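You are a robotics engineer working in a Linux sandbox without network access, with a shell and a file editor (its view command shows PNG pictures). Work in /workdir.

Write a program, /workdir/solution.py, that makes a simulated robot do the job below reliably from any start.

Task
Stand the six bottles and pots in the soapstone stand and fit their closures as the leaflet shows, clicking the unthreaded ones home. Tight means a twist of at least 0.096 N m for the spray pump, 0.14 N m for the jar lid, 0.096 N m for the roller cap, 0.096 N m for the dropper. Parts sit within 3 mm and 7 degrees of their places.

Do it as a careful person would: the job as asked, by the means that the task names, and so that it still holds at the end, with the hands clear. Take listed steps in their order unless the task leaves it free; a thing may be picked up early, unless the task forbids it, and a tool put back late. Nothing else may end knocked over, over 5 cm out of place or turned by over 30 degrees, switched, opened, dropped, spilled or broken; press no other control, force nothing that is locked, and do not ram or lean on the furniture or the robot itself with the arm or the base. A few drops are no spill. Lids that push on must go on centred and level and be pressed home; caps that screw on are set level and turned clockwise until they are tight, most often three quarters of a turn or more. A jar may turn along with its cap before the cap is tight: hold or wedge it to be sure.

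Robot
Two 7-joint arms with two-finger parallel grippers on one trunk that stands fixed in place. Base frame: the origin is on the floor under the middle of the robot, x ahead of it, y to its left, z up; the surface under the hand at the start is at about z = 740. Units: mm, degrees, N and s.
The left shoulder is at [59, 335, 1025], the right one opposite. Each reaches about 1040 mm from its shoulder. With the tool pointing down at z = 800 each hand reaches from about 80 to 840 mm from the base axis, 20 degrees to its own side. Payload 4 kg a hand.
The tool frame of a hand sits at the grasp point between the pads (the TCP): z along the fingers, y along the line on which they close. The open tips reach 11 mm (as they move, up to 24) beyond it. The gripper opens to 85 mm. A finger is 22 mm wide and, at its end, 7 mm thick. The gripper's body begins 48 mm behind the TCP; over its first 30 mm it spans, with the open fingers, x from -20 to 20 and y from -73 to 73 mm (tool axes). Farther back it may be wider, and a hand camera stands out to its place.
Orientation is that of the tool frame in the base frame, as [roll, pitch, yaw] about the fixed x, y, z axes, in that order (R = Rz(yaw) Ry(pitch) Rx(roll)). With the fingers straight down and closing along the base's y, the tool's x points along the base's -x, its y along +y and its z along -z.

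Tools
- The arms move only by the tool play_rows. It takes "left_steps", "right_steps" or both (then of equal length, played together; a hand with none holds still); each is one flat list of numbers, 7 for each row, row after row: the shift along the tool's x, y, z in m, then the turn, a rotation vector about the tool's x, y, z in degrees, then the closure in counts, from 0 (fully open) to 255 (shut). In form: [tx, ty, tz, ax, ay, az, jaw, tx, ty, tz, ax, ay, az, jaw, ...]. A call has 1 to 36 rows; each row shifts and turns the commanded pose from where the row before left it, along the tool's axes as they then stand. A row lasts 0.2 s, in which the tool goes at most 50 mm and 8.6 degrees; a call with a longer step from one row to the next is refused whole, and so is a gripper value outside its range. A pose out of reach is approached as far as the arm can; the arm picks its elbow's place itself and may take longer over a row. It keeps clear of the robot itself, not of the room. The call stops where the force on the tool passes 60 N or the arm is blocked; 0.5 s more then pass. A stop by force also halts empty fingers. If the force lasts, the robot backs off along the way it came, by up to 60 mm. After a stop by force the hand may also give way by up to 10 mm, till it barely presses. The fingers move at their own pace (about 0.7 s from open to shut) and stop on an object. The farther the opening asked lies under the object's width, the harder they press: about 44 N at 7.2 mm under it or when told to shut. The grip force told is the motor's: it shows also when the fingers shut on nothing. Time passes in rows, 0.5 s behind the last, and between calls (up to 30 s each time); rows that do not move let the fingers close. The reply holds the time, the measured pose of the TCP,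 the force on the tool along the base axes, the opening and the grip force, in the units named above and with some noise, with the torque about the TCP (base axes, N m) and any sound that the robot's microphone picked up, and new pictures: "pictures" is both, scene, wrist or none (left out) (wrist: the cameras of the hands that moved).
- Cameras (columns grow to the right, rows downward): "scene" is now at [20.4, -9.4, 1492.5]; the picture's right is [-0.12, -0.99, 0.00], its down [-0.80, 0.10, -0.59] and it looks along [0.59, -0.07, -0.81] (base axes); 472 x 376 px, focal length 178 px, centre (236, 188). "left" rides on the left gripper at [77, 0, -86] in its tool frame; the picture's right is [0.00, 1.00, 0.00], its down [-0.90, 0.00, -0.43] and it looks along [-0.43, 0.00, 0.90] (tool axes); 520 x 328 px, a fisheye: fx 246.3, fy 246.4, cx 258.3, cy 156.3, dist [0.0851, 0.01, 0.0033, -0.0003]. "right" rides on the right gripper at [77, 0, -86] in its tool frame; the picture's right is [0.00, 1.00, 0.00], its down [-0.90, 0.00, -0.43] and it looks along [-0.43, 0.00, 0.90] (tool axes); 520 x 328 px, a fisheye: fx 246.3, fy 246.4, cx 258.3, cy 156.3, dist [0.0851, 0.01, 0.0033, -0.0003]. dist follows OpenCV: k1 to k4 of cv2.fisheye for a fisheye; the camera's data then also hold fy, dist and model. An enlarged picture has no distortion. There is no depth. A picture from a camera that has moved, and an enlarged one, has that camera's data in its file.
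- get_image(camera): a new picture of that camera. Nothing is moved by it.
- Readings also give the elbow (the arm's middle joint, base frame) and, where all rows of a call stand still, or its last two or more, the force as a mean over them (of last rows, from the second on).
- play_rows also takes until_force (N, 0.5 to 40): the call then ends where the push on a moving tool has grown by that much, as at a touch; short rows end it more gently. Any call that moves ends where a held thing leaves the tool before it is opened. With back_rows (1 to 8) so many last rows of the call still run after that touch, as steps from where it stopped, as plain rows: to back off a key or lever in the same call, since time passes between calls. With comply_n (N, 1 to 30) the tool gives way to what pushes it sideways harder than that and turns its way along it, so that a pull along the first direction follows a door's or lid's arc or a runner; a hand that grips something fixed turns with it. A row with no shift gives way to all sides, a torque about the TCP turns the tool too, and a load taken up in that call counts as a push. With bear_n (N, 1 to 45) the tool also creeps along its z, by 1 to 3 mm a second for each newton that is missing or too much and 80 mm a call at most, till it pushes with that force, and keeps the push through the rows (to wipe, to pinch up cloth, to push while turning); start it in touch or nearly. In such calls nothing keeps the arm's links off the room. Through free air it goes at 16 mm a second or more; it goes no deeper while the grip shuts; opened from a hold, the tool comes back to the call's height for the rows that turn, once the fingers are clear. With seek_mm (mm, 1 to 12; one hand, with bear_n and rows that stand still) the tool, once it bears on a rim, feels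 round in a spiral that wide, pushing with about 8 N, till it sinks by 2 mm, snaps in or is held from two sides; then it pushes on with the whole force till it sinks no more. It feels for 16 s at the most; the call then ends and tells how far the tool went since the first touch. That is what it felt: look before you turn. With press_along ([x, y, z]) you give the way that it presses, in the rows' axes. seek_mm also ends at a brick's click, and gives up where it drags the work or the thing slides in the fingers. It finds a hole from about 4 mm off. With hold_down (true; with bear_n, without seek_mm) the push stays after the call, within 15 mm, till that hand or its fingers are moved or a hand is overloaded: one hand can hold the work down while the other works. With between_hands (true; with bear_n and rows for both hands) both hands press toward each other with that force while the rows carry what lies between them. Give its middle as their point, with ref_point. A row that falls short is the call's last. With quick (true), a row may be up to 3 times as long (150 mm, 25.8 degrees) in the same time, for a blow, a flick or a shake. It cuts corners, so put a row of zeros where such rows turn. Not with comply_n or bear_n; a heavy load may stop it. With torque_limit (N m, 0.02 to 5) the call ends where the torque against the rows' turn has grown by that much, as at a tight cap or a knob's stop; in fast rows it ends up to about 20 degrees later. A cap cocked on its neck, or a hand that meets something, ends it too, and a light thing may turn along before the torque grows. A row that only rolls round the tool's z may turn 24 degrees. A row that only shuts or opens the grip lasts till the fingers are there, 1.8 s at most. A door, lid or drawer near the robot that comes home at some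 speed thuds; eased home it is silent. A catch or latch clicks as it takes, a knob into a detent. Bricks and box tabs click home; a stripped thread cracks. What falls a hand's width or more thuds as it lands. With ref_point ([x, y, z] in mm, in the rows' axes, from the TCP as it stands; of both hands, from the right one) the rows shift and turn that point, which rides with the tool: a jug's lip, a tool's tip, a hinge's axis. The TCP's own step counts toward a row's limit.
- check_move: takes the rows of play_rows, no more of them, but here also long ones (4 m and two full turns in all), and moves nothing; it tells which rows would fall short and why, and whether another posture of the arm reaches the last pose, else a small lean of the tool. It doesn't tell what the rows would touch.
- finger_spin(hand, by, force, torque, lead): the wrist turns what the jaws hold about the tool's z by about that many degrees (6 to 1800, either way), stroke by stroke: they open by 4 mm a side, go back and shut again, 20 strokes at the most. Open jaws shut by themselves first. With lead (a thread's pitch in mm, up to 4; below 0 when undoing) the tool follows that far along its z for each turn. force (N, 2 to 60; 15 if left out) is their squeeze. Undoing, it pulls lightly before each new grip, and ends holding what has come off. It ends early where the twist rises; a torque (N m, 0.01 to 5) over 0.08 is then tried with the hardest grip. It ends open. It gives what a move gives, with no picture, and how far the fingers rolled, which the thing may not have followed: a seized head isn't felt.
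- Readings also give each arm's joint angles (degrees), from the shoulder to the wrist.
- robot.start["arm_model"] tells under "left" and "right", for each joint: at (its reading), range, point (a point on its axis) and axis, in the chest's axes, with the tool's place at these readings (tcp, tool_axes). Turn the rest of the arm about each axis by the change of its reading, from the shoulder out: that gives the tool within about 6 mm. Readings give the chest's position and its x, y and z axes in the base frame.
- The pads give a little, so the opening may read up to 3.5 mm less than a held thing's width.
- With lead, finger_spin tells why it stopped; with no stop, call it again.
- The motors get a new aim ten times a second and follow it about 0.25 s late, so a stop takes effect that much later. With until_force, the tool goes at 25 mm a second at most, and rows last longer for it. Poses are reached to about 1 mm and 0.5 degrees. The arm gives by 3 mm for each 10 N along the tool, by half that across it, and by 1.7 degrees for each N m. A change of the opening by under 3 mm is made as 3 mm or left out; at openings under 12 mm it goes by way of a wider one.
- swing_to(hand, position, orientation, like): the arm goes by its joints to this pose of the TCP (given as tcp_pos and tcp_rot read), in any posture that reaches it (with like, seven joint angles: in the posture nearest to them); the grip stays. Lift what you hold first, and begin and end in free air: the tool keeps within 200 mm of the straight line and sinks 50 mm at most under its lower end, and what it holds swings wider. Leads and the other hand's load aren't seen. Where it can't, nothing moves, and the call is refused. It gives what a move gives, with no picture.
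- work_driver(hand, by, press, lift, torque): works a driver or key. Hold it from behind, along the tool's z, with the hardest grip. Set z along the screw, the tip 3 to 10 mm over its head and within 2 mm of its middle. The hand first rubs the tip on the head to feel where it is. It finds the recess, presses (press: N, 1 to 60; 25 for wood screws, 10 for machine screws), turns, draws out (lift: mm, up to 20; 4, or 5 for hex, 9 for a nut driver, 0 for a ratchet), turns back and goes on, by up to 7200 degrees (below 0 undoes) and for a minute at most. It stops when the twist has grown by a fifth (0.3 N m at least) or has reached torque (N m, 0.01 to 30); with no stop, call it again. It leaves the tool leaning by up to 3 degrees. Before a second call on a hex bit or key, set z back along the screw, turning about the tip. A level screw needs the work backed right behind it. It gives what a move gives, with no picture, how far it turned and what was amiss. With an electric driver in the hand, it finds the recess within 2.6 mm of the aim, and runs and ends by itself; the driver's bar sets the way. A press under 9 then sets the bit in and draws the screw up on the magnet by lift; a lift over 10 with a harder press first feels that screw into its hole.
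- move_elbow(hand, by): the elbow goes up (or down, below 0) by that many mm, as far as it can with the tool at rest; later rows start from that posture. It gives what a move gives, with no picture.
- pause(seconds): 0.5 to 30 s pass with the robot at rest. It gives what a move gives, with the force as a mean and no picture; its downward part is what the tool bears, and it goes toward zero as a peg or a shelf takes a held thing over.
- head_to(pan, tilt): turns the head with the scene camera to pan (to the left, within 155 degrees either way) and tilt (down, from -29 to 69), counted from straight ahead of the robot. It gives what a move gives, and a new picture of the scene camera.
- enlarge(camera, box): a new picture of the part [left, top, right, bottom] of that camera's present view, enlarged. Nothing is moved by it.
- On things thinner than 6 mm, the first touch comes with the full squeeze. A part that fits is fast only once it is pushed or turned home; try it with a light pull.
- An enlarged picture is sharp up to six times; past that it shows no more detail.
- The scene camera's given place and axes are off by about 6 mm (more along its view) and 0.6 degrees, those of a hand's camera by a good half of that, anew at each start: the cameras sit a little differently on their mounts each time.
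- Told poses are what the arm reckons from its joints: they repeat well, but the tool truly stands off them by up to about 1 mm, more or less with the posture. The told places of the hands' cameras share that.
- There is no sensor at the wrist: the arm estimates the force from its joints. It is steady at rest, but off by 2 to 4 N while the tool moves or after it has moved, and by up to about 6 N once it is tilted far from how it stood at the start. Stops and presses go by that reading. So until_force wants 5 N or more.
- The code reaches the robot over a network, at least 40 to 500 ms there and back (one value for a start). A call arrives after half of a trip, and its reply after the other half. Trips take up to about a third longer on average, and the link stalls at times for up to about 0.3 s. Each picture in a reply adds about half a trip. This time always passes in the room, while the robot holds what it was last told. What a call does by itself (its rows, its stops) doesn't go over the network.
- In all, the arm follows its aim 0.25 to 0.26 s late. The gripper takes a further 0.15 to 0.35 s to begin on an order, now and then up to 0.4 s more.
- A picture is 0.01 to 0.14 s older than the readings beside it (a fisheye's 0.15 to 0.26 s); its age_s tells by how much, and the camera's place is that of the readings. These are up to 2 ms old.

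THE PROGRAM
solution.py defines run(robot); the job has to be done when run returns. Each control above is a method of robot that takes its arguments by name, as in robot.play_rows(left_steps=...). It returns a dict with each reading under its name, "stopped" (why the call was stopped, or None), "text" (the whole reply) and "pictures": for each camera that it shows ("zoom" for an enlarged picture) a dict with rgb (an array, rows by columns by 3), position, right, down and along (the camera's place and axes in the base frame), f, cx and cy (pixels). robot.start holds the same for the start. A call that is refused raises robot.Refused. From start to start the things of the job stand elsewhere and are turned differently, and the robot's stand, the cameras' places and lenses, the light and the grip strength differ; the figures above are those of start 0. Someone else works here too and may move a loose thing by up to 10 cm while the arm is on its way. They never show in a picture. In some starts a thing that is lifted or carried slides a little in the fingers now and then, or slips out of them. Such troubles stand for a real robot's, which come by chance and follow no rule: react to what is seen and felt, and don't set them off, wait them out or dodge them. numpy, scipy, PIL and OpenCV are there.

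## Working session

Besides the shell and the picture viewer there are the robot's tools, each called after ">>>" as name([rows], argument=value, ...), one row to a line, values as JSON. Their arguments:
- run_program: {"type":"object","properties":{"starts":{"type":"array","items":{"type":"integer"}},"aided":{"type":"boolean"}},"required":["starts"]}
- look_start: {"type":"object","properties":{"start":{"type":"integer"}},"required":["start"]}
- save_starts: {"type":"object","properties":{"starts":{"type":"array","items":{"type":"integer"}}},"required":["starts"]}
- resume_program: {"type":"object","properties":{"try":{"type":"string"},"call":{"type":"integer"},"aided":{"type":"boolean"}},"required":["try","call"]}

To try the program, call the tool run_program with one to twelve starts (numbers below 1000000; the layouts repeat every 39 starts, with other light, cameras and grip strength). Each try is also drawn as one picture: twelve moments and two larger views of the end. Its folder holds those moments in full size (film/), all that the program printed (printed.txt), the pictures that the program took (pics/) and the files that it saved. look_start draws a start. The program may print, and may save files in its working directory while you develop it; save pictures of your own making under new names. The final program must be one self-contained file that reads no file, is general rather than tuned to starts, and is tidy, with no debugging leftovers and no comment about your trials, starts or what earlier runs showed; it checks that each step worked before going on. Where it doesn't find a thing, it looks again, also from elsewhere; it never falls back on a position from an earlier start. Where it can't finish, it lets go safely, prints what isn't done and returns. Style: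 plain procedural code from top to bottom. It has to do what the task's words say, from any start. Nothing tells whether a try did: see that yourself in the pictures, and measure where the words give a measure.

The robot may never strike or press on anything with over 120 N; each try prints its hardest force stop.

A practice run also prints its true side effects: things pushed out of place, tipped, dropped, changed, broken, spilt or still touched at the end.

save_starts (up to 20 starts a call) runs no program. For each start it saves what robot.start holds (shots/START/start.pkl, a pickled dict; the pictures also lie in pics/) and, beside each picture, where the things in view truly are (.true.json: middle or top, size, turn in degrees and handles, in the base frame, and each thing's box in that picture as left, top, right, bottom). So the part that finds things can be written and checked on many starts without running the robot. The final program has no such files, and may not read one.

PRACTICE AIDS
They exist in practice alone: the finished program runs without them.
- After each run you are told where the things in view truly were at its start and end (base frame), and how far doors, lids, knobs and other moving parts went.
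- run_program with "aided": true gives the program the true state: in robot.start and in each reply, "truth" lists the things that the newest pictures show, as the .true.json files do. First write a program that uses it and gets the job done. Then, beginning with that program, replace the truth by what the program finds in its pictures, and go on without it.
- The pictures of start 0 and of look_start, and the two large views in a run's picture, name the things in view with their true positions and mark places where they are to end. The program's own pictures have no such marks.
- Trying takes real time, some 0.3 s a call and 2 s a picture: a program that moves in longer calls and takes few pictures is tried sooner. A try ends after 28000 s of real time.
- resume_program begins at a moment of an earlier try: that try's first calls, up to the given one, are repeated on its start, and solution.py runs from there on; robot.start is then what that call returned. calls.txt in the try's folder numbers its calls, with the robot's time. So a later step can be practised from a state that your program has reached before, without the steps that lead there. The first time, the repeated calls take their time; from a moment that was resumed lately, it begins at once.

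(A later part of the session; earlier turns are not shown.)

```bash
cd /workdir && cat src/g_find.py src/g_look.py
```

```text
def hues(view, pixels):
    """For each of some pixels: its tint against the stand's, its brightness against the picture's, and its contrast."""
    if "hues" not in view:
        smooth = cv2.GaussianBlur(view["rgb"].astype(np.float32), (0, 0), 1.0)
        bright = np.log(smooth.max(axis=2) + 6)
        scale = view["f"] / max(view["pose"][2, 3] - ROOM["top"], 100)
        contrast = cv2.GaussianBlur(np.hypot(*np.gradient(bright)) * scale, (0, 0), 1.5 * scale)
        layers = [tint(smooth) - CAMERAS[view["hand"]]["white"], bright - np.percentile(bright[::8, ::8], 60), contrast]
        view["hues"] = cv2.resize((1000 * np.dstack(layers)).astype(np.int16), None, fx=0.5, fy=0.5, interpolation=cv2.INTER_AREA)
    return sample(view["hues"], pixels / 2) / np.float32(1000)


def likeness(name, hue):
    """From 0 to 1: how well hues agree with a thing's colour."""
    start, end = np.float32(COLOURS[name][:4]).reshape(2, 2)
    off, run = hue[..., :2] - start, end - start
    off = off - np.clip(off @ run / (run @ run), 0, 1)[..., None] * run
    alike = np.exp(-0.5 * (off * off).sum(axis=-1) / COLOURS[name][4] ** 2)
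    dark = np.clip((-0.3 - hue[..., 2]) / 0.35, 0, 1)
    if name in DARK:
        return alike * dark
    if name in MIRRORING:
        return alike * np.clip((hue[..., 3] - 0.03) / 0.06, 0, 1) * (1 - 0.7 * dark)
    return alike * (1 - dark) if COLOURS[name][4] < 0.055 else alike


def templates(name):
    """A thing's outline, thinned to few points, for each direction from which it may be seen."""
    shape = PARTS[name]
    if "templates" not in shape:
        table = []
        for pitch in np.arange(3.75, 180, 7.5):
            for spin in np.arange(5, 90, 10) if shape["square"] else [0]:
                edges = outline(name, shape["middle"] + 330 * turn(UP * spin) @ turn([0, pitch, 0]) @ UP)
                total = np.cumsum(edges["weights"])
                picks = np.searchsorted(total, (np.arange(44) + 0.5) / 44 * total[-1])
                table.append(np.c_[edges["points"], edges["outward"], edges["outer"]][picks])
        shape["templates"] = np.array(table).reshape(24, -1, 44, 7)
    return shape["templates"]


def attitudes(name):
    """The ways in which a thing may lie or stand, and which of them need nothing to lean on."""
    shape = PARTS[name]
    leaning = (68, 79, 100, 111, 122) if shape["height"] > 6 * shape["radius"] else range(15, 170, 15)
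    tilts = shape["rests"] + [tilt for tilt in leaning if np.abs(np.subtract(shape["rests"], tilt)).min() > 8]
    rotations = []
    for tilt in (0,) if name in SLEEVES else tilts:
        count = max(1, round(np.sin(np.radians(tilt)) * np.clip(0.7 * shape["height"], 24, 60)))
        spins = (0,) if not shape["square"] else (0, 15, 30, 45, 60, 75) if count == 1 else (0, 22, 45, 68)
        rotations += [(heading, tilt, spin) for heading in np.arange(count) * 360 / count for spin in spins]
    steady = [tilt in shape["rests"] and (spin == 0 or tilt % 180 == 0) for _, tilt, spin in rotations]
    return Rotation.from_euler("ZYZ", rotations, degrees=True).as_matrix(), np.array(steady)


def evidence(name, view, centre, radius):
    """Round a place, for sixteen outward directions: how much each spot looks like the thing's edge."""
    scale = view["f"] / np.linalg.norm(centre - view["pose"][:3, 3])
    cell, half = 1.3 * scale, int(radius / 1.3) + 2
    corner = project(view, centre) - cell * half
    pixels = corner + cell * np.stack(np.meshgrid(*[np.arange(2 * half)] * 2), axis=-1)
    picture = sample(cv2.GaussianBlur(colours(view), (0, 0), 0.35 * cell), pixels) / np.float32(16)
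    slack = 2 if PARTS[name]["extent"] < 24 else 3
    alike = cv2.GaussianBlur(likeness(name, hues(view, pixels)).astype(np.float32), (0, 0), 0.65 * slack)
    down, right = np.gradient(picture, axis=(0, 1))
    whole = (down ** 2 + right ** 2).sum(axis=2) + 1e-6
    slopes = np.gradient(alike)
    maps = np.zeros((2, 16, 2 * half, 2 * half), np.float32)
    for k, angle in enumerate(np.arange(8) * np.pi / 8):
        part = ((np.cos(angle) * right + np.sin(angle) * down) ** 2).sum(axis=2)
        edge = ((part / whole) ** 3 * part / (part + 50)).astype(np.float32)
        edge = cv2.GaussianBlur(cv2.dilate(edge, np.ones((slack, slack)), anchor=(slack - 2, slack - 2)), (0, 0), 0.4 * slack)
        fall = -1.5 * slack * (np.cos(angle) * slopes[1] + np.sin(angle) * slopes[0])
        maps[0, k], maps[0, k + 8], maps[1, k], maps[1, k + 8] = edge, edge, edge + fall, edge - fall
    return np.where(inside(view, pixels) & ~covered(view, name, pixels), maps, np.float32(0.5)), corner, cell


def covered(view, name, pixels, grow=0.0):
    """Which pixels of a view show the fingers or things other than the named one."""
    mask = np.zeros(view["rgb"].shape[:2], np.uint8)
    rows = screens(view, name)
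    for row in rows[inside(view, project(view, rows[:, 9:12]), -200)]:
        half, corner = row[12] + grow, row[15]
        ring = ring_points([(0, half, corner)])[0][0, ::3] * [1, (row[13] + grow) / half, 0]
        points = np.r_[ring + UP * (row[14] + grow), ring - UP * (row[14] + grow)] @ row[:9].reshape(3, 3).T + row[9:12]
        cv2.fillConvexPoly(mask, cv2.convexHull(np.clip(project(view, points), -3000, 3000).astype(np.int32)), 1)
    return sample(mask, pixels) > 0


def floors(place, radius):
    """The heights of what a thing near a place may rest on."""
    levels = []
    for pose, half in [(pose, BOARD["half"]) for pose in ROOM["boards"].values()] + [(POSES["stand"], STAND["half"])]:
        beyond = (np.abs(placed(inverse(pose), [*place[:2], 0])[:2]) - half).max()
        if beyond <= -radius:
            return [pose[2, 3]]
        if beyond < radius:
            levels += [pose[2, 3], (pose[2, 3] + ROOM["top"]) / 2]
    return levels + [ROOM["top"]]


def guesses(name, place, views, count):
    """The poses near a place at which a thing's outline agrees best with some views."""
    shape, table = PARTS[name], templates(name)
    rotations, steady = attitudes(name)
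    skin = shape["points"][:, ::4].reshape(-1, 3) - shape["middle"]
    centres = np.c_[np.tile(place[:2], (len(rotations), 1)), -(rotations[:, 2] @ skin.T).min(axis=1)]
    spread = np.arange(-6, 7) * np.clip(shape["extent"] / 11, 1.5, 3)
    levels = np.unique(floors(place, shape["extent"]))
    centres[:, 2] += levels[0]
    shifts = np.stack(np.meshgrid(spread, spread, levels - levels[0]), axis=-1).reshape(-1, 3)
    scores = np.zeros((len(rotations), len(shifts)), np.float32)
    middle = centres.mean(axis=0)
    for view in views:
        maps, corner, cell = evidence(name, view, middle, 1.25 * shape["extent"] + 0.5 * np.ptp(centres[:, 2]) + 28)
        eye = np.einsum("nij,ni->nj", rotations, unit(view["pose"][:3, 3] - centres))
        heading = np.degrees(np.arctan2(eye[:, 1], eye[:, 0])) % 360
        rest = heading % 90 if shape["square"] else 0 * heading
        edges = table[np.minimum(np.degrees(np.arccos(eye[:, 2])) // 7.5, 23).astype(int), (rest // 10).astype(int) % 9]
        turned = (rotations @ turn((heading - rest)[:, None] * UP)).transpose(0, 2, 1)
        points = (edges[..., :3] - shape["middle"]) @ turned + centres[:, None]
        pixels = project(view, points)
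        outward = project(view, points + edges[..., 3:6] @ turned) - pixels
        bins = np.round(np.arctan2(outward[..., 1], outward[..., 0]) * 8 / np.pi) % 16 + 16 * edges[..., 6]
        size = maps.shape[-1]
        cells = np.clip(np.round((pixels - corner) / cell), 0, size - 1)
        moves = np.round((project(view, middle + shifts) - project(view, middle)) / cell) @ [1, size]
        index = ((bins * size + cells[..., 1]) * size + cells[..., 0]).astype(np.int32)
        for column in index.T:
            scores += maps.take(column[:, None] + moves.astype(np.int32), mode="clip")
    best, poses = scores.max(axis=1) / 44 / len(views) + 0.1 * steady, []
    while len(poses) < count and np.isfinite(best.max()):
        k = best.argmax()
        poses.append((best[k], frame(rotations[k], centres[k] + shifts[scores[k].argmax()] - rotations[k] @ shape["middle"])))
        alike = rotations[:, :, 2] @ rotations[k, :, 2] > np.cos(np.radians(min(32, 900 / shape["height"])))
        if shape["square"]:
            alike &= np.abs(rotations[k, :, 0] @ rotations[:, :, :2]).max(axis=1) > 0.9
        best[alike] = -np.inf
    return poses


def rested(name, pose):
    """The nearest pose in which a thing lies flat on the table, a board or the stand; None if far from any."""
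    shape = PARTS[name]
    heading = np.degrees(np.arctan2(pose[1, 2], pose[0, 2]))
    tilt = min(shape["rests"], key=lambda rest: abs(rest - angle_between(pose[:3, 2], UP)), default=90)
    rotation = turn(unit(np.cross(UP, pose[:3, 2] + [1e-9, 0, 0])) * (tilt - angle_between(pose[:3, 2], UP))) @ pose[:3, :3]
    if shape["square"] and tilt % 180:
        choices = [turn(UP * heading) @ turn([0, tilt, 0]) @ turn(UP * spin) for spin in range(0, 360, 90)]
        rotation = max(choices, key=lambda choice: choice[:, 0] @ pose[:3, 0])
    centre = placed(pose, shape["middle"])
    flat = frame(rotation, centre - rotation @ shape["middle"])
    drop = placed(flat, shape["skin"])[:, 2].min() - floors(centre, 0)[0]
    return shifted(flat, -UP * drop) if abs(drop) < 6 and np.linalg.norm(turn_between(pose, flat)) < 28 else None


def merit(name, pose, views):
    """How much speaks for a pose: edges found and colours that agree, less those that are missing."""
    total = length = 0.0
    for view in views:
        match = match_edges(name, pose, view, 1.2)
        near = np.exp(-(match["offsets"] / np.hypot(1.0, 0.7 * match["scale"])) ** 2)
        found = near * np.clip((match["strength"] - 3) / 8, 0, 1)
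        within, without = (likeness(name, hues(view, match["pixels"] + match["normals"] * match["scale"] * step))
                           for step in (-1.5, 2.0))
        total += match["weights"] @ (found - 0.4 + 0.4 * match["outer"] * (within - without - 0.3))
        length += match["weights"] @ match["outer"]
    return total / (length + 40)


def refined(name, pose, views, reaches=(4, 3, 2, 1.5, 1.2)):
    """The merit and pose that a rough pose leads to; lying flat is favoured over leaning."""
    pose = fit(name, pose, views, reaches, (8, 8, 4) + ((0.2,) * 3 if name in SLEEVES else (12,) * 3))
    score, flat = merit(name, pose, views), rested(name, pose)
    if flat is not None:
        flat = fit(name, flat, views, (2.5, 1.5, 1.2), (8, 8, 0.5, 0.3, 0.3, 12))
        score, pose = max((score, pose), (merit(name, flat, views) + 0.06, flat), key=lambda pair: pair[0])
    return score, pose


def views_of(place, views, count):
    """Some of the views that show a place, from directions as unlike as can be."""
    place = np.array([*place[:2], ROOM["top"] + 25])
    views = [view for view in views if inside(view, project(view, place), 4)]
    rays = [unit(view["pose"][:3, 3] - place) for view in views]
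    worth = [ray[2] ** 2 * (1 if inside(view, project(view, ball(place, 35))).all() else 0.4)
             for ray, view in zip(rays, views)]
    chosen = []
    while len(chosen) < min(count, len(views)):
        chosen.append(max(range(len(views)), key=lambda k: worth[k] * min(
            [40] + [angle_between(rays[k], rays[other]) for other in chosen])))
    return [views[k] for k in dict.fromkeys(chosen)]


def search_at(name, place, views, least=0.0, count=6):
    """The merit and the best pose of a thing near a place."""
    views = views_of(place, views, 5)
    best = (-1.0, None)
    for score, pose in guesses(name, place, views[:4], count) if views else ():
        if score > least:
            best = max(best, refined(name, pose, views), key=lambda pair: pair[0])
            least = max(least, 0.8 * score)
    return best


def search_sleeve(name, views):
    """The merit and the best pose of a thing standing in its sleeve."""
    sleeve = SLEEVED[name]
    views = views_of(POSES[sleeve][:3, 3], views, 5)
    shoulder = next(ring[0] for ring in PARTS[name]["rings"] if ring[1] > SLEEVES[sleeve][2] + 1)
    pose = fit(name, shifted(POSES[sleeve], UP * (SLEEVES[sleeve][0] - shoulder)), views, (3, 2, 1.2), (2, 2, 3, 2, 2, 2))
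    return merit(name, pose, views), pose


def colour_spots(names, views):
    """For each thing, the places on the table where the views agree on its colour."""
    step = 3
    grid = np.stack(np.meshgrid(*[np.arange(low, high, step) for low, high in zip(ROOM["low"], ROOM["high"])],
                                indexing="ij"), axis=-1)
    points = np.c_[grid.reshape(-1, 2), np.full(grid[..., 0].size, ROOM["top"] + 19)]
    cells, shades = [], []
    for view in views:
        pixels = project(view, points)
        shown = np.nonzero(inside(view, pixels))[0]
        cells.append(shown[~covered(view, None, pixels[shown], 2.5)])
        shades.append(hues(view, pixels[cells[-1]]))
    cells, shades = np.concatenate(cells), np.concatenate(shades)
    counts = np.bincount(cells, minlength=len(points)) + 0.5
    behind, aside, _ = placed(inverse(ROOM["leaflet"]), points).T
    free = (behind < 0) | (np.abs(aside) > LEAFLET["half"] + 0.6 * behind)
    on_stand = (np.abs(placed(inverse(POSES["stand"]), points)[:, :2]) < np.add(STAND["half"], 4)).all(axis=1)
    on_board = sum((np.abs(placed(inverse(pose), points)[:, :2]) < np.subtract(BOARD["half"], 16)).all(axis=1)
                   for pose in ROOM["boards"].values())
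    spots = {}
    for name in names:
        votes = np.bincount(cells, likeness(name, shades), len(points)) / counts * free
        votes *= on_board if name in SLEEVES else np.where(on_stand & (abs(COLOURS[name][0]) < 0.1), 0.2, 1)
        shape = PARTS[name]
        sizes = {shape["radius"], max(shape["radius"], 0.5 * shape["height"] * shape["square"])}
        found = []
        for size in sizes:
            near, wide = (ndimage.gaussian_filter(votes.reshape(grid.shape[:2]), 0.55 * size / step * k) for k in (1, 3))
            peak = near - 0.7 * wide
            tops = (peak == ndimage.maximum_filter(peak, 5)) & (peak > max(0.02, 0.2 * peak.max()))
            found += zip(peak[tops] / max(peak.max(), 1e-6), grid[tops])
        spots[name] = []
        for _, place in sorted(found, key=lambda pair: -pair[0]):
            if all(np.linalg.norm(place - earlier) > 7 for earlier in spots[name]):
                spots[name].append(place)
    return spots


def overlap(name, pose):
    """How deep a thing at a pose would be inside the others."""
    rows = [row for thing, at in POSES.items() if thing not in (name, "stand") for row in part_prisms(thing, at)]
    shape = PARTS[name]
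    points = placed(pose, np.r_[shape["skin"][::3], np.linspace(0, shape["height"], 12)[:, None] * UP])
    return -prism_distance(points, np.array(rows)).min() if rows else -1.0


def search(names, views):
    """Look for things in views and note those found, the plainest first; returns the places left in doubt."""
    for enough, tries in ((0.42, 3), (0.3, 6), (0.18, 10)):
        found = []
        for name, places in colour_spots([name for name in names if name not in POSES], views).items():
            least = 0.45
            if SLEEVED.get(name) in POSES:
                found.append((*search_sleeve(name, views), name, True))
            for place in places[:tries]:
                found.append((*search_at(name, place, views, least), name, False))
                least = max(least, found[-1][0] + 0.15)
        found.sort(key=lambda entry: -entry[0] * PARTS[entry[2]]["radius"] ** 0.3)
        for score, pose, name, sleeved in found:
            if score > enough and name not in POSES and (sleeved or overlap(name, pose) < 3.5):
                POSES[name] = pose
    return [(name, pose) for score, pose, name, _ in found if name not in POSES and score > 0 and overlap(name, pose) < 6]


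def corners(pose, half):
    return placed(pose, [[x * half[0], y * half[1], 0] for x in (-1, 1) for y in (-1, 1)])


def stand_views(hand):
    """Views of the stand from sides and distances as unlike as the hand can reach."""
    centre = POSES["stand"][:3, 3]
    poses = np.array([viewpoint(hand, centre + turn(UP * yaw) @ [0, aside, 0], distance, yaw, lean)
                      for yaw in range(0, 360, 30) for lean in (-10, 20, 50)
                      for distance, aside in ((260, 0), (340, 80), (340, -80))])
    prisms = obstacles(hand)
    joints, cost = best_postures(hand, poses, angles(hand), prisms)
    usable = np.nonzero((cost < 3) & (nearest(poses, carried(hand), prisms, 60).min(axis=1) > 50))[0]
    traits = np.c_[poses[:, :3, 0], 1.5 * poses[:, :3, 2], (poses[:, :3, 3] - centre) / 200]
    chosen = list(usable[np.argsort(cost[usable])[:1]])
    while 0 < len(chosen) < min(7, len(usable)):
        novelty = np.linalg.norm(traits[usable, None] - traits[chosen], axis=2).min(axis=1)
        chosen.append(usable[np.argmax(novelty / (3 + cost[usable]))])
    views = []
    for k in sorted(chosen, key=lambda k: joints[k, 6] + joints[k, 4]):
        try:
            travel(hand, poses[k], joints[k])
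        except Setback:
            continue
        settle()
        views.append(photograph(hand, corners(POSES["stand"], np.add(STAND["half"], 12))))
    return views


def calibrate(hand, views):
    """Measure how the hand's camera sits on its mount, and how it shows the stand's colour."""
    sightings, shades = [], []
    for view in views:
        if match_edges("stand", POSES["stand"], view, 2)["seen"] < 0.7:
            continue
        seeds = [(0, 0, 0)] if sightings else itertools.product((0, 180), (0, -18, 18), (0, -18, 18))
        tries = [POSES["stand"] @ frame(turn(UP * spin), [x, y, 0]) for spin, x, y in seeds]
        tries = [fit("stand", pose, [view], (14, 10, 6, 3), (15, 15, 4, 0.5, 0.5, 8)) for pose in tries]
        pose = max(tries, key=lambda guess: support("stand", guess, [view])[0])
        pose = fit("stand", pose, [view], (3, 2, 1.5, 1), (10, 10, 10, 2, 2, 2))
        if support("stand", pose, [view])[0] > 0.6:
            POSES["stand"] = level(pose)
            sightings.append((view["told"], inverse(view["pose"]) @ pose))
            pixels = project(view, placed(pose, [[x, y, 0] for x in (-42, -38, 38, 42) for y in range(-50, 60, 5)]))
            shades.append(sample(view["rgb"], pixels[inside(view, pixels)]))
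    if len(sightings) < 4:
        raise Setback(f"the {hand} camera does not see the stand well")

    def errors_of(values):
        fix, stand = frame(turn(values[3:6]), values[:3]), POSES["stand"] @ frame(turn(UP * values[9]), values[6:9])
        errors = [values[:6] / [2.5, 2.5, 5, 0.35, 0.35, 0.35]]
        for told, seen in sightings:
            pose = told @ fix @ seen
            errors += [(pose[:3, 3] - stand[:3, 3]) / 0.4, turn_between(stand, pose) / [0.15, 0.15, 0.07]]
        return np.concatenate(errors)

    values = optimize.least_squares(errors_of, np.zeros(10), loss="soft_l1", f_scale=1.5).x
    CAMERAS[hand].update(fix=frame(turn(values[3:6]), values[:3]), white=np.median(tint(np.concatenate(shades)), axis=0))
    POSES["stand"] = POSES["stand"] @ frame(turn(UP * values[9]), values[6:9])
    for view in views:
        view["pose"] = view["told"] @ CAMERAS[hand]["fix"]


def level(pose):
    return frame(turn(UP * np.degrees(np.arctan2(pose[1, 0], pose[0, 0]))), pose[:3, 3])


def survey(hand, yaw=0):
    """Overlapping views from above of the hand's half of the table."""
    engage(hand)
    middle = np.mean([pose[:3, 3] for pose in ROOM["boards"].values()], axis=0)
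    side = 1 if hand == "left" else -1
    views = []
    for column, y in enumerate(middle[1] + side * np.array([40, 235, 430])):
        for x in (middle[0] + np.array([-290, -150, -10, 110]))[::-1 if column % 2 else 1]:
            target = np.array([x, min(y, ROOM["high"][1] - 150), ROOM["top"]])
            try:
                travel(hand, viewpoint(hand, target, 350, yaw, np.interp(x, [330, 450], [8, 25])))
            except Setback:
                continue
            settle()
            views += [snap(hand, [left, 20, left + 170, 190]) for left in (93, 253)]
    return views


def measure_room(views):
    """Correct by the hands' views where the boards, the walls and the leaflet are."""
    drift = np.zeros(3)
    for key, rough in ROOM["boards"].items():
        ROOM["boards"][key] = fit("board", rough, views, (30, 20, 12, 6, 3, 1.5), (30, 30, 0.1, 0.03, 0.03, 3))
        ROOM["fixtures"][key] = prism(ROOM["boards"][key], *BOARD["half"], -BOARD["high"], 0)
        drift[:2] += (ROOM["boards"][key] - rough)[:2, 3] / 2
    for name in ("back wall", "left wall", "window sill"):
        ROOM["fixtures"][name][9:12] += drift
    ROOM.update(low=ROOM["low"] + drift[:2], high=ROOM["high"] + drift[:2])
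    foot = fit("leaflet", shifted(ROOM["leaflet"], drift), views, (30, 20, 12, 6, 3, 1.5), (30, 30, 0.1, 0.05, 0.05, 2))
    note_leaflet(foot, 2 if support("leaflet", foot, views)[0] > 0.15 else 12)


def look_round(pan):
    """The head camera's views of the table, with the head turned on by some angle."""
    ahead, tilt = NOW["head pan, tilt"]
    whole = make_view(call("head_to", pan=ahead + pan, tilt=tilt)["pictures"]["scene"])
    views = [whole]
    for y in (300, -100, -500):
        pixels = project(whole, ball(np.array([600, y, ROOM["top"]]), 330)[[0, 1, 3, 4]])
        box = np.clip([pixels.min(axis=0), pixels.max(axis=0)], 0, whole["rgb"].shape[1::-1])
        views.append(make_view(call("enlarge", camera="scene", box=box.astype(int).ravel().tolist())["pictures"]["zoom"]))
    return views


def begin(robot):
    LINK["robot"] = robot
    NOW.update(robot.start)
    learn_arms(robot.start)
    learn_cameras(robot.start)
    for shape in PARTS.values():
        prepare_shape(shape)
    ROOM.update(top=TABLE, boards={}, berths={}, fixtures={"trunk": block([-200, -200, 0], [90, 200, 1600]),
                                                           "table": block([150, -2000, 0], [2000, 2000, TABLE + 150]),
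                                                           "shelf": block([-500, -2000, SHELF], [2000, 2000, 2500])})
    JAWS.update(left=85, right=85)
    for hand in HANDS:
        note_berth(hand)
```

```bash
cd /workdir && cat src/h_track.py src/i_plan.py
```

```text
def close_views(hand, centre, radius, count, skip=(), distance=215):
    """Enlarged views of a place from several sides."""
    engage(hand)
    mount = CAMERAS[hand]["mount"][:3, 3]
    rays = [turn(UP * side) @ turn([0, slant, 0]) @ UP for side in range(0, 360, 30) for slant in (18, 32, 44)]
    hidden = np.array([blocked(ball(centre, radius / 2)[:5], np.tile(distance * ray, (5, 1)), obstacles(skip=skip)).mean()
                       for ray in rays])
    grips = [hand_down(yaw, lean) for yaw in range(0, 360, 30) for lean in (0, 20, 40)]
    poses = np.array([frame(grip, centre + distance * ray - grip @ mount) for ray in rays for grip in grips])
    rays, hidden = np.repeat(rays, len(grips), axis=0), np.repeat(hidden, len(grips))
    pixels = lens_pixels(hand, (ball(centre, radius) - poses[:, None, :3, 3]) @ poses[:, :3, :3])
    usable = np.nonzero(((pixels > [45, 6]) & (pixels < [475, 196])).all(axis=(1, 2)))[0]
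    prisms = obstacles(hand)
    usable = usable[nearest(poses[usable], carried(hand), prisms).min(axis=1) > 22]
    poses, rays, hidden = poses[usable], rays[usable], hidden[usable]
    joints, cost = best_postures(hand, poses, angles(hand), prisms)
    cost += 5 * hidden + np.abs(rays[:, 2] - 0.82) * 3
    views, apart = [], np.full(len(poses), 55.0)
    for _ in range(count + 3):
        price = cost + np.abs(joints - angles(hand)).max(axis=1) / 45 - apart / 9
        if len(views) == count or not np.isfinite(price).any():
            break
        k = price.argmin()
        cost[k] = np.inf
        try:
            travel(hand, poses[k], joints[k])
        except Setback:
            cost[np.abs(joints - joints[k]).max(axis=1) < 25] += 3
            continue
        settle()
        views.append(photograph(hand, ball(centre, radius)))
        apart = np.minimum(apart, np.degrees(np.arccos(np.clip(rays @ rays[k], -1, 1))))
    if len(views) < 2:
        raise Setback(f"the {hand} hand can't look at {centre.round()}")
    return views


def nearer_hand(place):
    """The hand to use at a place: the one that is out already, if it reaches well."""
    def span(hand):
        return np.linalg.norm(place[:2] - ARMS[hand]["point"][1, :2])

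    busy = [hand for hand in HANDS if np.linalg.norm(tool(hand)[:3, 3] - REST[hand]) > 20 and span(hand) < 700]
    return min(busy or HANDS, key=span)


def bounds(name, pose):
    """Middle and radius of a ball round a thing."""
    shape = PARTS[name]
    return placed(pose, UP * shape["height"] / 2), np.hypot(shape["height"] / 2, 1.1 * shape["radius"])


def lettering(name, pose, views):
    """How much a bottle's side -y looks lettered; a side that no view shows gets a middling score."""
    half, top = PARTS[name]["radius"], PARTS[name]["rings"][2, 0]
    patch = np.stack(np.broadcast_arrays(np.linspace(-0.5, 0.5, 30) * half, -half, np.linspace(0.56, 0.86, 20)[:, None] * top), axis=-1)
    points = placed(pose, patch).reshape(-1, 3)
    total, weight = 0.02 * 0.3, 0.02
    for view in views:
        eye, pixels = view["pose"][:3, 3], project(view, points)
        shown = inside(view, pixels) & ~blocked(points, eye - points, screens(view, name))
        facing = max(0, -pose[:3, 1] @ unit(eye - points.mean(axis=0)) - 0.15) * (shown.mean() > 0.8)
        grey = np.log(sample(colours(view), pixels)[:, 0].reshape(20, 30) / np.float32(16) + 10)
        strokes = np.abs(grey - cv2.blur(grey, (7, 1))) > 0.05
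        total += facing * (strokes.mean() + 0.5 * likeness("label", hues(view, pixels)).mean())
        weight += facing
    return total / weight


def turned_to_label(name, pose, views):
    """The pose of a bottle turned so that its label is on the side -y."""
    sides = [pose @ frame(turn(UP * spin), [0, 0, 0]) for spin in range(0, 360, 90)]
    return max(sides, key=lambda side: lettering(name, side, views))


def plausible(name):
    """The merit from which a part counts as seen."""
    return 0.1 if name in MIRRORING else 0.18


def forget(name):
    LAST[name] = placed(POSES.pop(name), PARTS[name]["middle"])


def inspect(name):
    """Look closely at a loose part where it is thought to be and note its best pose there; returns the merit."""
    centre, radius = bounds(name, POSES[name])
    views = close_views(nearer_hand(centre), centre, radius + 12, 4, [name])
    found = [refined(name, POSES[name], views), search_at(name, placed(POSES[name], PARTS[name]["middle"]), views, count=8)]
    if SLEEVED.get(name) in POSES and np.linalg.norm(POSES[SLEEVED[name]][:2, 3] - centre[:2]) < 12:
        found.append(search_sleeve(name, views))
    score, pose = max(found, key=lambda pair: pair[0])
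    note("inspect", name, score, pose, [f[0] for f in found])
    POSES[name] = turned_to_label(name, pose, views) if name in LABELLED else pose
    return score


def review(views):
    """Forget the loose parts that some views don't show where they were, and look in them for all that is missing."""
    for name in [name for name in GRIPS if name in POSES and name not in DONE]:
        shown = views_of(POSES[name][:3, 3], views, 5)
        if sum(match_edges(name, POSES[name], view, 1)["seen"] for view in shown) > 2.5 and \
                refined(name, POSES[name], shown)[0] < 0.4 * plausible(name):
            note("review drops", name)
            forget(name)
    return search([name for name in PARTS if name not in POSES], views)


def confirm(name, doubts, tried):
    """Look closely at the places where a part may be, adding them to those tried; True once it is seen."""
    poses = [POSES.pop(name)] if name in POSES else []
    for pose in poses + [pose for part, pose in doubts if part == name][:3]:
        if all(np.linalg.norm(bounds(name, pose)[0] - bounds(name, earlier)[0]) > 10 for _, earlier in tried):
            POSES[name] = pose
            try:
                score = inspect(name)
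            except Setback:
                score = 0.0
            if score > 1.4 * plausible(name):
                return True
            tried.append((score, POSES.pop(name)))
    return False


def hunt(name, doubts=()):
    """Look for a part: round where it was last known, then all over the table, and again from other sides."""
    tried = []
    if confirm(name, doubts, tried):
        return
    for yaw in [None] * (name in LAST) + [35, -35, 0]:
        if yaw is None:
            place = np.array([*LAST[name][:2], ROOM["top"] + 20])
            views = close_views(nearer_hand(place), place, 118, 5, distance=345)
        else:
            views = [view for hand in HANDS for view in survey(hand, yaw)]
        doubts = review(views)
        note("hunt", name, yaw, POSES.get(name), [pose for part, pose in doubts if part == name])
        if confirm(name, doubts, tried):
            return
        score, pose = max(tried, key=lambda pair: pair[0], default=(0, None))
        if yaw is not None and score > plausible(name):
            POSES[name] = pose
            return
    raise Setback(f"the {name} is nowhere to be seen")


def locate(name):
    """Make sure of a loose part's pose."""
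    if name in POSES and inspect(name) < plausible(name):
        forget(name)
    if name not in POSES:
        hunt(name)


def look_over(pan):
    """Find the table, calibrate both hands' cameras and find all things."""
    for hand in HANDS[::-1]:
        rest(hand)
    views = look_round(pan)
    find_room(views)
    POSES.clear()
    POSES["stand"] = spot_stand(views)[1]
    views = []
    for hand in HANDS:
        engage(hand)
        close, wide = stand_views(hand), survey(hand)
        calibrate(hand, close + wide)
        views += wide
    measure_room(views)
    doubts = search(list(PARTS), views)
    note("missing", [name for name in PARTS if name not in POSES])
    for name in [*SLEEVES, *GRIPS]:
        if name not in POSES:
            confirm(name, doubts, [])
    if any(name not in POSES for name in PARTS):
        doubts = review([view for hand in HANDS[::-1] for view in survey(hand, -35)])
        for name in [*SLEEVES, *GRIPS]:
            if name not in POSES:
                confirm(name, doubts, [])


def grip_table(name):
    """Tool poses in a part's frame that grip it soundly, with the part's width there and a cost for each."""
    shape = PARTS[name]
    if "grips" not in shape:
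        table = []
        for rank, (low, high) in enumerate(GRIPS[name]):
            axis = np.linspace(low, high, 40)[:, None] * UP
            size = 2 * np.interp(axis[:, 2] * 0.999 + 0.001 * high, *shape["rings"][:, :2].T).max()
            tip, hand = tip_reach(size), np.array([prism(*box) for box in gripper_boxes(size + 1)])
            for tilt in (0, 180, *[side * tilt for tilt in (10, 20, 30, 40, 50, 60, 75, 90, 110, 130, 150) for side in (1, -1)]):
                rotation = turn([0, tilt, 0]) @ np.diag([1.0, -1, -1])
                ends = np.array([[11, 0, tip], [-11, 0, tip]]) @ rotation.T
                span = (low - 7 * (tilt % 180 > 0), high - 4) if abs(tilt) <= 90 else (low + 4, high + 7)
                levels = np.linspace(*span, int(np.clip((span[1] - span[0]) / 3, 2, 9)))
                for level, beyond in itertools.product(levels, (5.5, 8, 11, 15) if tilt % 180 else (11,)):
                    side = -1 if tilt >= 0 else 1
                    foot = ends[:, 2].min() if abs(tilt) <= 90 else ends[:, 2].max()
                    pose = frame(rotation, [side * (beyond - (side * ends[:, 0]).max()), 0, level - foot])
                    x, _, z = placed(inverse(pose), axis).T
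                    margin = np.minimum(np.minimum(11 - np.abs(x), tip - z), z - tip + 36)
                    hold = np.clip(margin / 2.5, 0, 1).mean() * (high - low)
                    if hold < min(4, 0.4 * (high - low)):
                        continue
                    gaps = prism_distance(placed(inverse(pose), shape["skin"]), hand).min(axis=1)
                    if gaps[:6].min() > 0 and gaps[6:].min() > 1.5:
                        lever = np.linalg.norm(axis[margin > 0].mean(axis=0) - shape["middle"])
                        table.append((pose, size, 4 * max(0, 1 - hold / 16) + max(0, 7 - margin.max()) / 3 + lever / 40 + 1.5 * rank))
        spins = [frame(turn(UP * spin), [0, 0, 0]) for spin in (range(0, 360, 90) if shape["square"] else [0])]
        shape["grips"] = [np.array(column) for column in zip(*[(spin @ pose, size, cost)
                                                               for pose, size, cost in table for spin in spins])]
    return shape["grips"]


def spun(pose, count):
    """A pose turned about its own axis in equal steps, beginning with its y axis level."""
    first = np.degrees(np.arctan2(pose[2, 1], pose[2, 0])) if count > 4 and abs(pose[2, 2]) < 0.99 else 0
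    return np.array([pose @ frame(turn(UP * (first + 360 * k / count)), [0, 0, 0]) for k in range(count)])


def backed(pose, distance):
    return pose @ frame(np.eye(3), [0, 0, -distance])


def lean_of(poses):
    return np.degrees(np.arccos(np.clip(-poses[..., 2, 2], -1, 1)))


def room_costs(poses, sizes, skip, most_lean, play_room):
    """What it costs for the hand to stand at each pose, open by play_room, and to come and go along its fingers."""
    cost = np.where((lean_of(poses) <= most_lean) & (np.abs(poses[:, 2, 1]) < 0.62), (lean_of(poses) / 40) ** 2, np.inf)
    for snag in SNAGS:
        alike = np.abs(np.einsum("nij,ij->nj", poses[:, :3, 1:3], snag[:3, 1:3])).min(axis=1) > 0.9
        cost += 8 * (alike & (np.linalg.norm(poses[:, :3, 3] - snag[:3, 3], axis=1) < 20))
    grounds = ["table", "stand", *ROOM["boards"]]
    things = obstacles(skip=[*skip, *grounds])
    ground = obstacles(skip=[name for name in [*POSES, *ROOM["fixtures"]] if name not in grounds])
    walls = np.array([ROOM["fixtures"][name] for name in ("back wall", "left wall", "trunk")])
    for size in np.unique(sizes):
        for prisms, opening, back, least, ample in ((ground, size, 0, 1.2, 2.5), (ground, size + play_room, 0, 1.2, 2.5),
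                                                    (things, size + play_room, 0, 1.5, 8), (things, size + play_room, 22, 2, 8),
                                                    (things, size + play_room, BACK, 4, 12), (walls, size + play_room, BACK, 15, 20)):
            todo = np.nonzero(np.isfinite(cost) & (sizes == size))[0]
            if len(todo):
                gap = nearest(backed(poses[todo], back), hand_points(opening), prisms, ample).min(axis=1)
                cost[todo] += np.where(gap < least, np.inf, (3 if prisms is things else 0.5) * (1 - gap / ample))
    return cost


def reach_costs(hand, poses, cost, rise=0.0):
    """The costs with what the arm's posture adds to them, and the postures."""
    joints, cost, prisms = np.zeros((len(poses), 7)), cost.copy(), obstacles(hand)
    todo = np.nonzero(np.isfinite(cost))[0]
    if len(todo):
        keys = np.c_[poses[todo, :3, :3].reshape(-1, 9) * 20, poses[todo, :3, 3] / 25].round()
        _, first, same = np.unique(keys, axis=0, return_index=True, return_inverse=True)
        samples = poses[todo[first]]
        found, price = best_postures(hand, samples, angles(hand), prisms)
        samples[:, 2, 3] += rise
        price = np.maximum(price, best_postures(hand, samples, angles(hand), prisms)[1]) if rise else price
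        joints[todo], cost[todo] = found[same.ravel()], cost[todo] + price[same.ravel()]
    return cost, joints


def way_in(hand, pose, near, stops):
    """Joint angles at each of some stops that the arm can pass in straight lines from a pose on, or None."""
    joints, cost = (row[0] for row in best_postures(hand, [pose], near, obstacles(hand)))
    passed = []
    for start, end in zip([pose, *stops], stops):
        path = follow(hand, joints, start, end) if np.isfinite(cost) else None
        if path is None:
            return None
        joints = path[-1]
        passed.append((end, joints))
    return passed


def checked(name, plan, pick_near, put_near, rise):
    """A plan with its postures, if the arm has a free way to the part and on with it to the goal; else None."""
    hand, pick, put = plan["hand"], plan["start"] @ plan["grip"], plan["goal"] @ plan["grip"]
    picking = way_in(hand, pick, pick_near, [shifted(pick, UP * lift_height(name, plan["start"])), pick, backed(pick, BACK)])
    putting = picking and way_in(hand, put, put_near, [backed(put, BACK), put, shifted(put, rise * UP)])
    if putting and free_way(hand, (tool(hand), angles(hand)), picking[-1], hand_clusters(plan["size"] + plan["play"]), obstacles(hand)) \
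            and free_way(hand, picking[0], putting[-1], hand_clusters(plan["size"], (name, inverse(plan["grip"]))), obstacles(hand, [name])):
        return dict(plan, posture=picking[-1][1], over=putting[-1][1])
    return None


def lift_height(name, pose):
    """How far a part has to rise to be off what it rests on and out of whatever it is in."""
    around = [part for part in [*SLEEVES, *DONE] if part in POSES and np.linalg.norm(POSES[part][:2, 3] - pose[:2, 3]) < 8]
    return max([25] + [POSES[part][2, 3] + PARTS[part]["height"] + 12 - pose[2, 3] for part in around if pose[2, 2] > 0.9])


def plan_move(name, goals, most_lean, rise, hands=HANDS, extra=0.0):
    """The best way to take a part from where it is to one of some poses with one grip, or None."""
    grips, sizes, grip_cost = grip_table(name)
    starts = POSES[name][None] if PARTS[name]["square"] else spun(POSES[name], 24)
    ends = [poses[:, None] @ grips for poses in (starts, goals)]
    usable = (lean_of(ends[0]) <= 65).any(axis=0) & (lean_of(ends[1]) <= most_lean).any(axis=0)
    if not usable.any():
        return None
    grips, sizes, grip_cost = grips[usable], sizes[usable], grip_cost[usable]
    picks, puts = (poses[:, usable].reshape(-1, 4, 4) for poses in ends)
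    for play_room in (13, 7):
        pick_room = room_costs(picks, np.tile(sizes, len(starts)), [name], 65, play_room)
        possible = np.tile(np.isfinite(pick_room).reshape(len(starts), -1).any(axis=0), len(goals))
        put_room = np.full(len(puts), np.inf)
        put_room[possible] = room_costs(puts[possible], np.tile(sizes, len(goals))[possible], [name], most_lean, 8)
        options = []
        for hand in hands:
            pick_cost, pick_joints = reach_costs(hand, picks, pick_room)
            if not np.isfinite(pick_cost).any():
                continue
            put_cost, put_joints = reach_costs(hand, puts, put_room + (lean_of(puts) / 40) ** 2, rise)
            pick_cost, put_cost = pick_cost.reshape(len(starts), -1), put_cost.reshape(len(goals), -1) + np.reshape(extra, (-1, 1))
            total = grip_cost + pick_cost.min(axis=0) + put_cost.min(axis=0)
            for k in np.argsort(total)[:12]:
                start, goal = pick_cost[:, k].argmin(), put_cost[:, k].argmin()
                options.append((total[k], hand, k, start, goal, pick_joints[start * len(grips) + k], put_joints[goal * len(grips) + k]))
        for cost, hand, k, start, goal, pick_near, put_near in sorted(options, key=lambda option: option[0]):
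            if not np.isfinite(cost):
                break
            plan = checked(name, {"cost": cost, "hand": hand, "grip": grips[k], "size": sizes[k], "play": play_room,
                                  "start": starts[start], "goal": goals[goal]}, pick_near, put_near, rise)
            if plan:
                return plan
    return None


def free_places(name, count):
    """Flat places with much room round them, where a hand works well."""
    grid = np.stack(np.meshgrid(*[np.arange(low + 90, high - 90, 15) for low, high in zip(ROOM["low"], ROOM["high"])]),
                    axis=-1).reshape(-1, 2)
    levels = [floors(place, PARTS[name]["extent"] + 12) for place in grid]
    points = np.array([[*place, level[0]] for place, level in zip(grid, levels) if len(level) == 1])
    gaps = prism_distance(points + 14 * UP, obstacles(skip=[name, "table", *ROOM["boards"]])).min(axis=0)
    worth = (np.minimum(gaps - PARTS[name]["extent"], 60) - 0.05 * np.linalg.norm(points - POSES[name][:3, 3], axis=1)
             - 0.3 * np.maximum(np.abs(points[:, 0] - 500) - 110, 0) - 0.5 * np.maximum(np.abs(points[:, 1] + 30) - 380, 0))
    places = []
    for _ in range(count):
        places.append(points[worth.argmax()])
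        worth[np.linalg.norm(points - places[-1], axis=1) < 90] = -np.inf
    return places


def resting_poses(name, place, tilt):
    """The poses in which a part rests at a place with its axis at a tilt."""
    turns = [(0, tilt, spin) for spin in range(0, 360, 15)] if tilt % 180 == 0 else \
        [(heading, tilt, spin) for heading in range(0, 360, 30) for spin in range(0, 360, 90)]
    shape = PARTS[name]
    return np.array([frame(rotation, place - (rotation @ shape["middle"]) * [1, 1, 0] - UP * (shape["skin"] @ rotation[2]).min())
                     for rotation in Rotation.from_euler("ZYZ", turns, degrees=True).as_matrix()])


def raising_costs(poses):
    """For each pose of a lying part, how awkward it is for either hand to come at it aslant from its top end."""
    headings = np.degrees(np.arctan2(poses[:, 1, 2], poses[:, 0, 2]))
    slants = np.array([frame(hand_down(heading, 45), pose[:3, 3]) for heading, pose in zip(headings, poses)])
    slants = np.r_[slants, slants @ frame(turn(UP * 180), [0, 0, 0])]
    costs = [best_postures(hand, slants, angles(hand), obstacles(hand))[1] for hand in HANDS]
    return 2 * np.reshape(costs, (4, -1)).min(axis=0)


def parkings(name, lying):
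    """Moves that leave a part in the open, upright or lying; a squat one may be let go aslant, to tip by itself."""
    shape = PARTS[name]
    tilt = min(shape["rests"], key=lambda rest: abs(rest - 90)) if lying else 0
    squat = 0.35 < shape["radius"] / shape["height"] < 0.7 and not shape["square"] and name not in SLEEVED
    if (abs(tilt - 90) > 15 if lying else name in SLEEVED) or not grip_ease(name, POSES[name], (), 65, 7):
        return
    for slant, place in itertools.product((0, 20) if squat else (0,), free_places(name, 6)):
        goals, rests = resting_poses(name, place, tilt + slant), resting_poses(name, place, tilt)
        plan = plan_move(name, goals, 60, 25, extra=raising_costs(goals) if lying else 0)
        if plan:
            yield dict(plan, rest=max(rests, key=lambda pose: np.sum(pose[:3, :3] * plan["goal"][:3, :3])))


def grip_ease(name, pose, skip=(), most_lean=50, play_room=13):
    """From 0 up: how many and how good the grips are that a part at a pose allows."""
    grips, sizes, grip_cost = grip_table(name)
    starts = pose[None] if PARTS[name]["square"] else spun(pose, 12)
    picks = (starts[:, None] @ grips).reshape(-1, 4, 4)
    cost = room_costs(picks, np.tile(sizes, len(starts)), [name, *skip], most_lean, play_room) + np.tile(grip_cost, len(starts))
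    return np.exp(-np.minimum(*(reach_costs(hand, picks, cost)[0] for hand in HANDS)) / 4).sum()


def pushes(name, way, length):
    """Tool poses from which the shut fingers can push a part some length along a level way, and a cost for each."""
    skin, middle = placed(POSES[name], PARTS[name]["skin"]), placed(POSES[name], PARTS[name]["middle"])
    fingers, others, own = hand_points(0), obstacles(skip=[name]), np.array(part_prisms(name, POSES[name]))
    heading, poses, costs = np.degrees(np.arctan2(way[1], way[0])), [], []
    for yaw, lean, level in itertools.product(range(0, 360, 90), (0, 20, -20, 35, -35), floors(middle, 60)):
        tip = np.array([*middle[:2], level + 2.5 + 11 * abs(np.sin(np.radians(lean)))])
        pose = backed(frame(hand_down(heading + yaw, lean), tip), tip_reach(0))
        line = np.array([shifted(pose, -way * back) for back in np.arange(90, 0, -1.5)])
        touching = nearest(line, fingers[:4], own, 4).min(axis=1) < 3
        if touching.any() and skin[:, 2].min() - 2 < level < skin[:, 2].max() - 6:
            start = line[touching.argmax() - 1]
            path = [shifted(start, way * ahead) for ahead in np.linspace(0, length + 4, 8)] + [backed(start, back) for back in (20, BACK)]
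            gaps = nearest(np.array(path), fingers, others, 8)
            if gaps.min() > 1.5 and nearest(np.array(path[-2:] + [start]), fingers, own, 4).min() > 2:
                poses.append(start)
                costs.append(abs(lean) / 12 + (level - skin[:, 2].min()) / 5 - gaps[:, 4:].min() / 4)
    return np.array(poses).reshape(-1, 4, 4), np.array(costs)


def plan_nudge(name):
    """A push with the shut fingers that brings a part to where it is easier to grip, or None."""
    skin, others, options = placed(POSES[name], PARTS[name]["skin"]) + 1.5 * UP, obstacles(skip=[name]), []
    for heading, length in itertools.product(range(0, 360, 20), (22, 42)):
        way = turn(UP * heading)[:, 0]
        gaps = [prism_distance(skin + way * ahead, others).min() for ahead in np.linspace(0, length + 5, 12)]
        poses, cost = pushes(name, way, length) if min(gaps) > min(gaps[0], 0) - 2.5 else ([], [])
        if len(poses):
            end = shifted(POSES[name], way * length)
            flat = rested(name, end)
            worth = 2 * np.log(grip_ease(name, end if flat is None else flat) + 0.02) + min(*gaps, 1) - length / 20
            for hand in HANDS:
                price, joints = reach_costs(hand, poses, cost - worth)
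                options += [(price[k], hand, poses[k], joints[k], way * length) for k in np.nonzero(np.isfinite(price))[0]]
    for _, hand, pose, near, push in sorted(options, key=lambda option: option[0])[:40]:
        stops = way_in(hand, pose, near, [shifted(pose, push), pose, backed(pose, BACK)])
        if stops and free_way(hand, (tool(hand), angles(hand)), stops[-1], hand_points(0), obstacles(hand)):
            return {"hand": hand, "start": pose, "push": push, "posture": stops[-1][1]}
    return None
```

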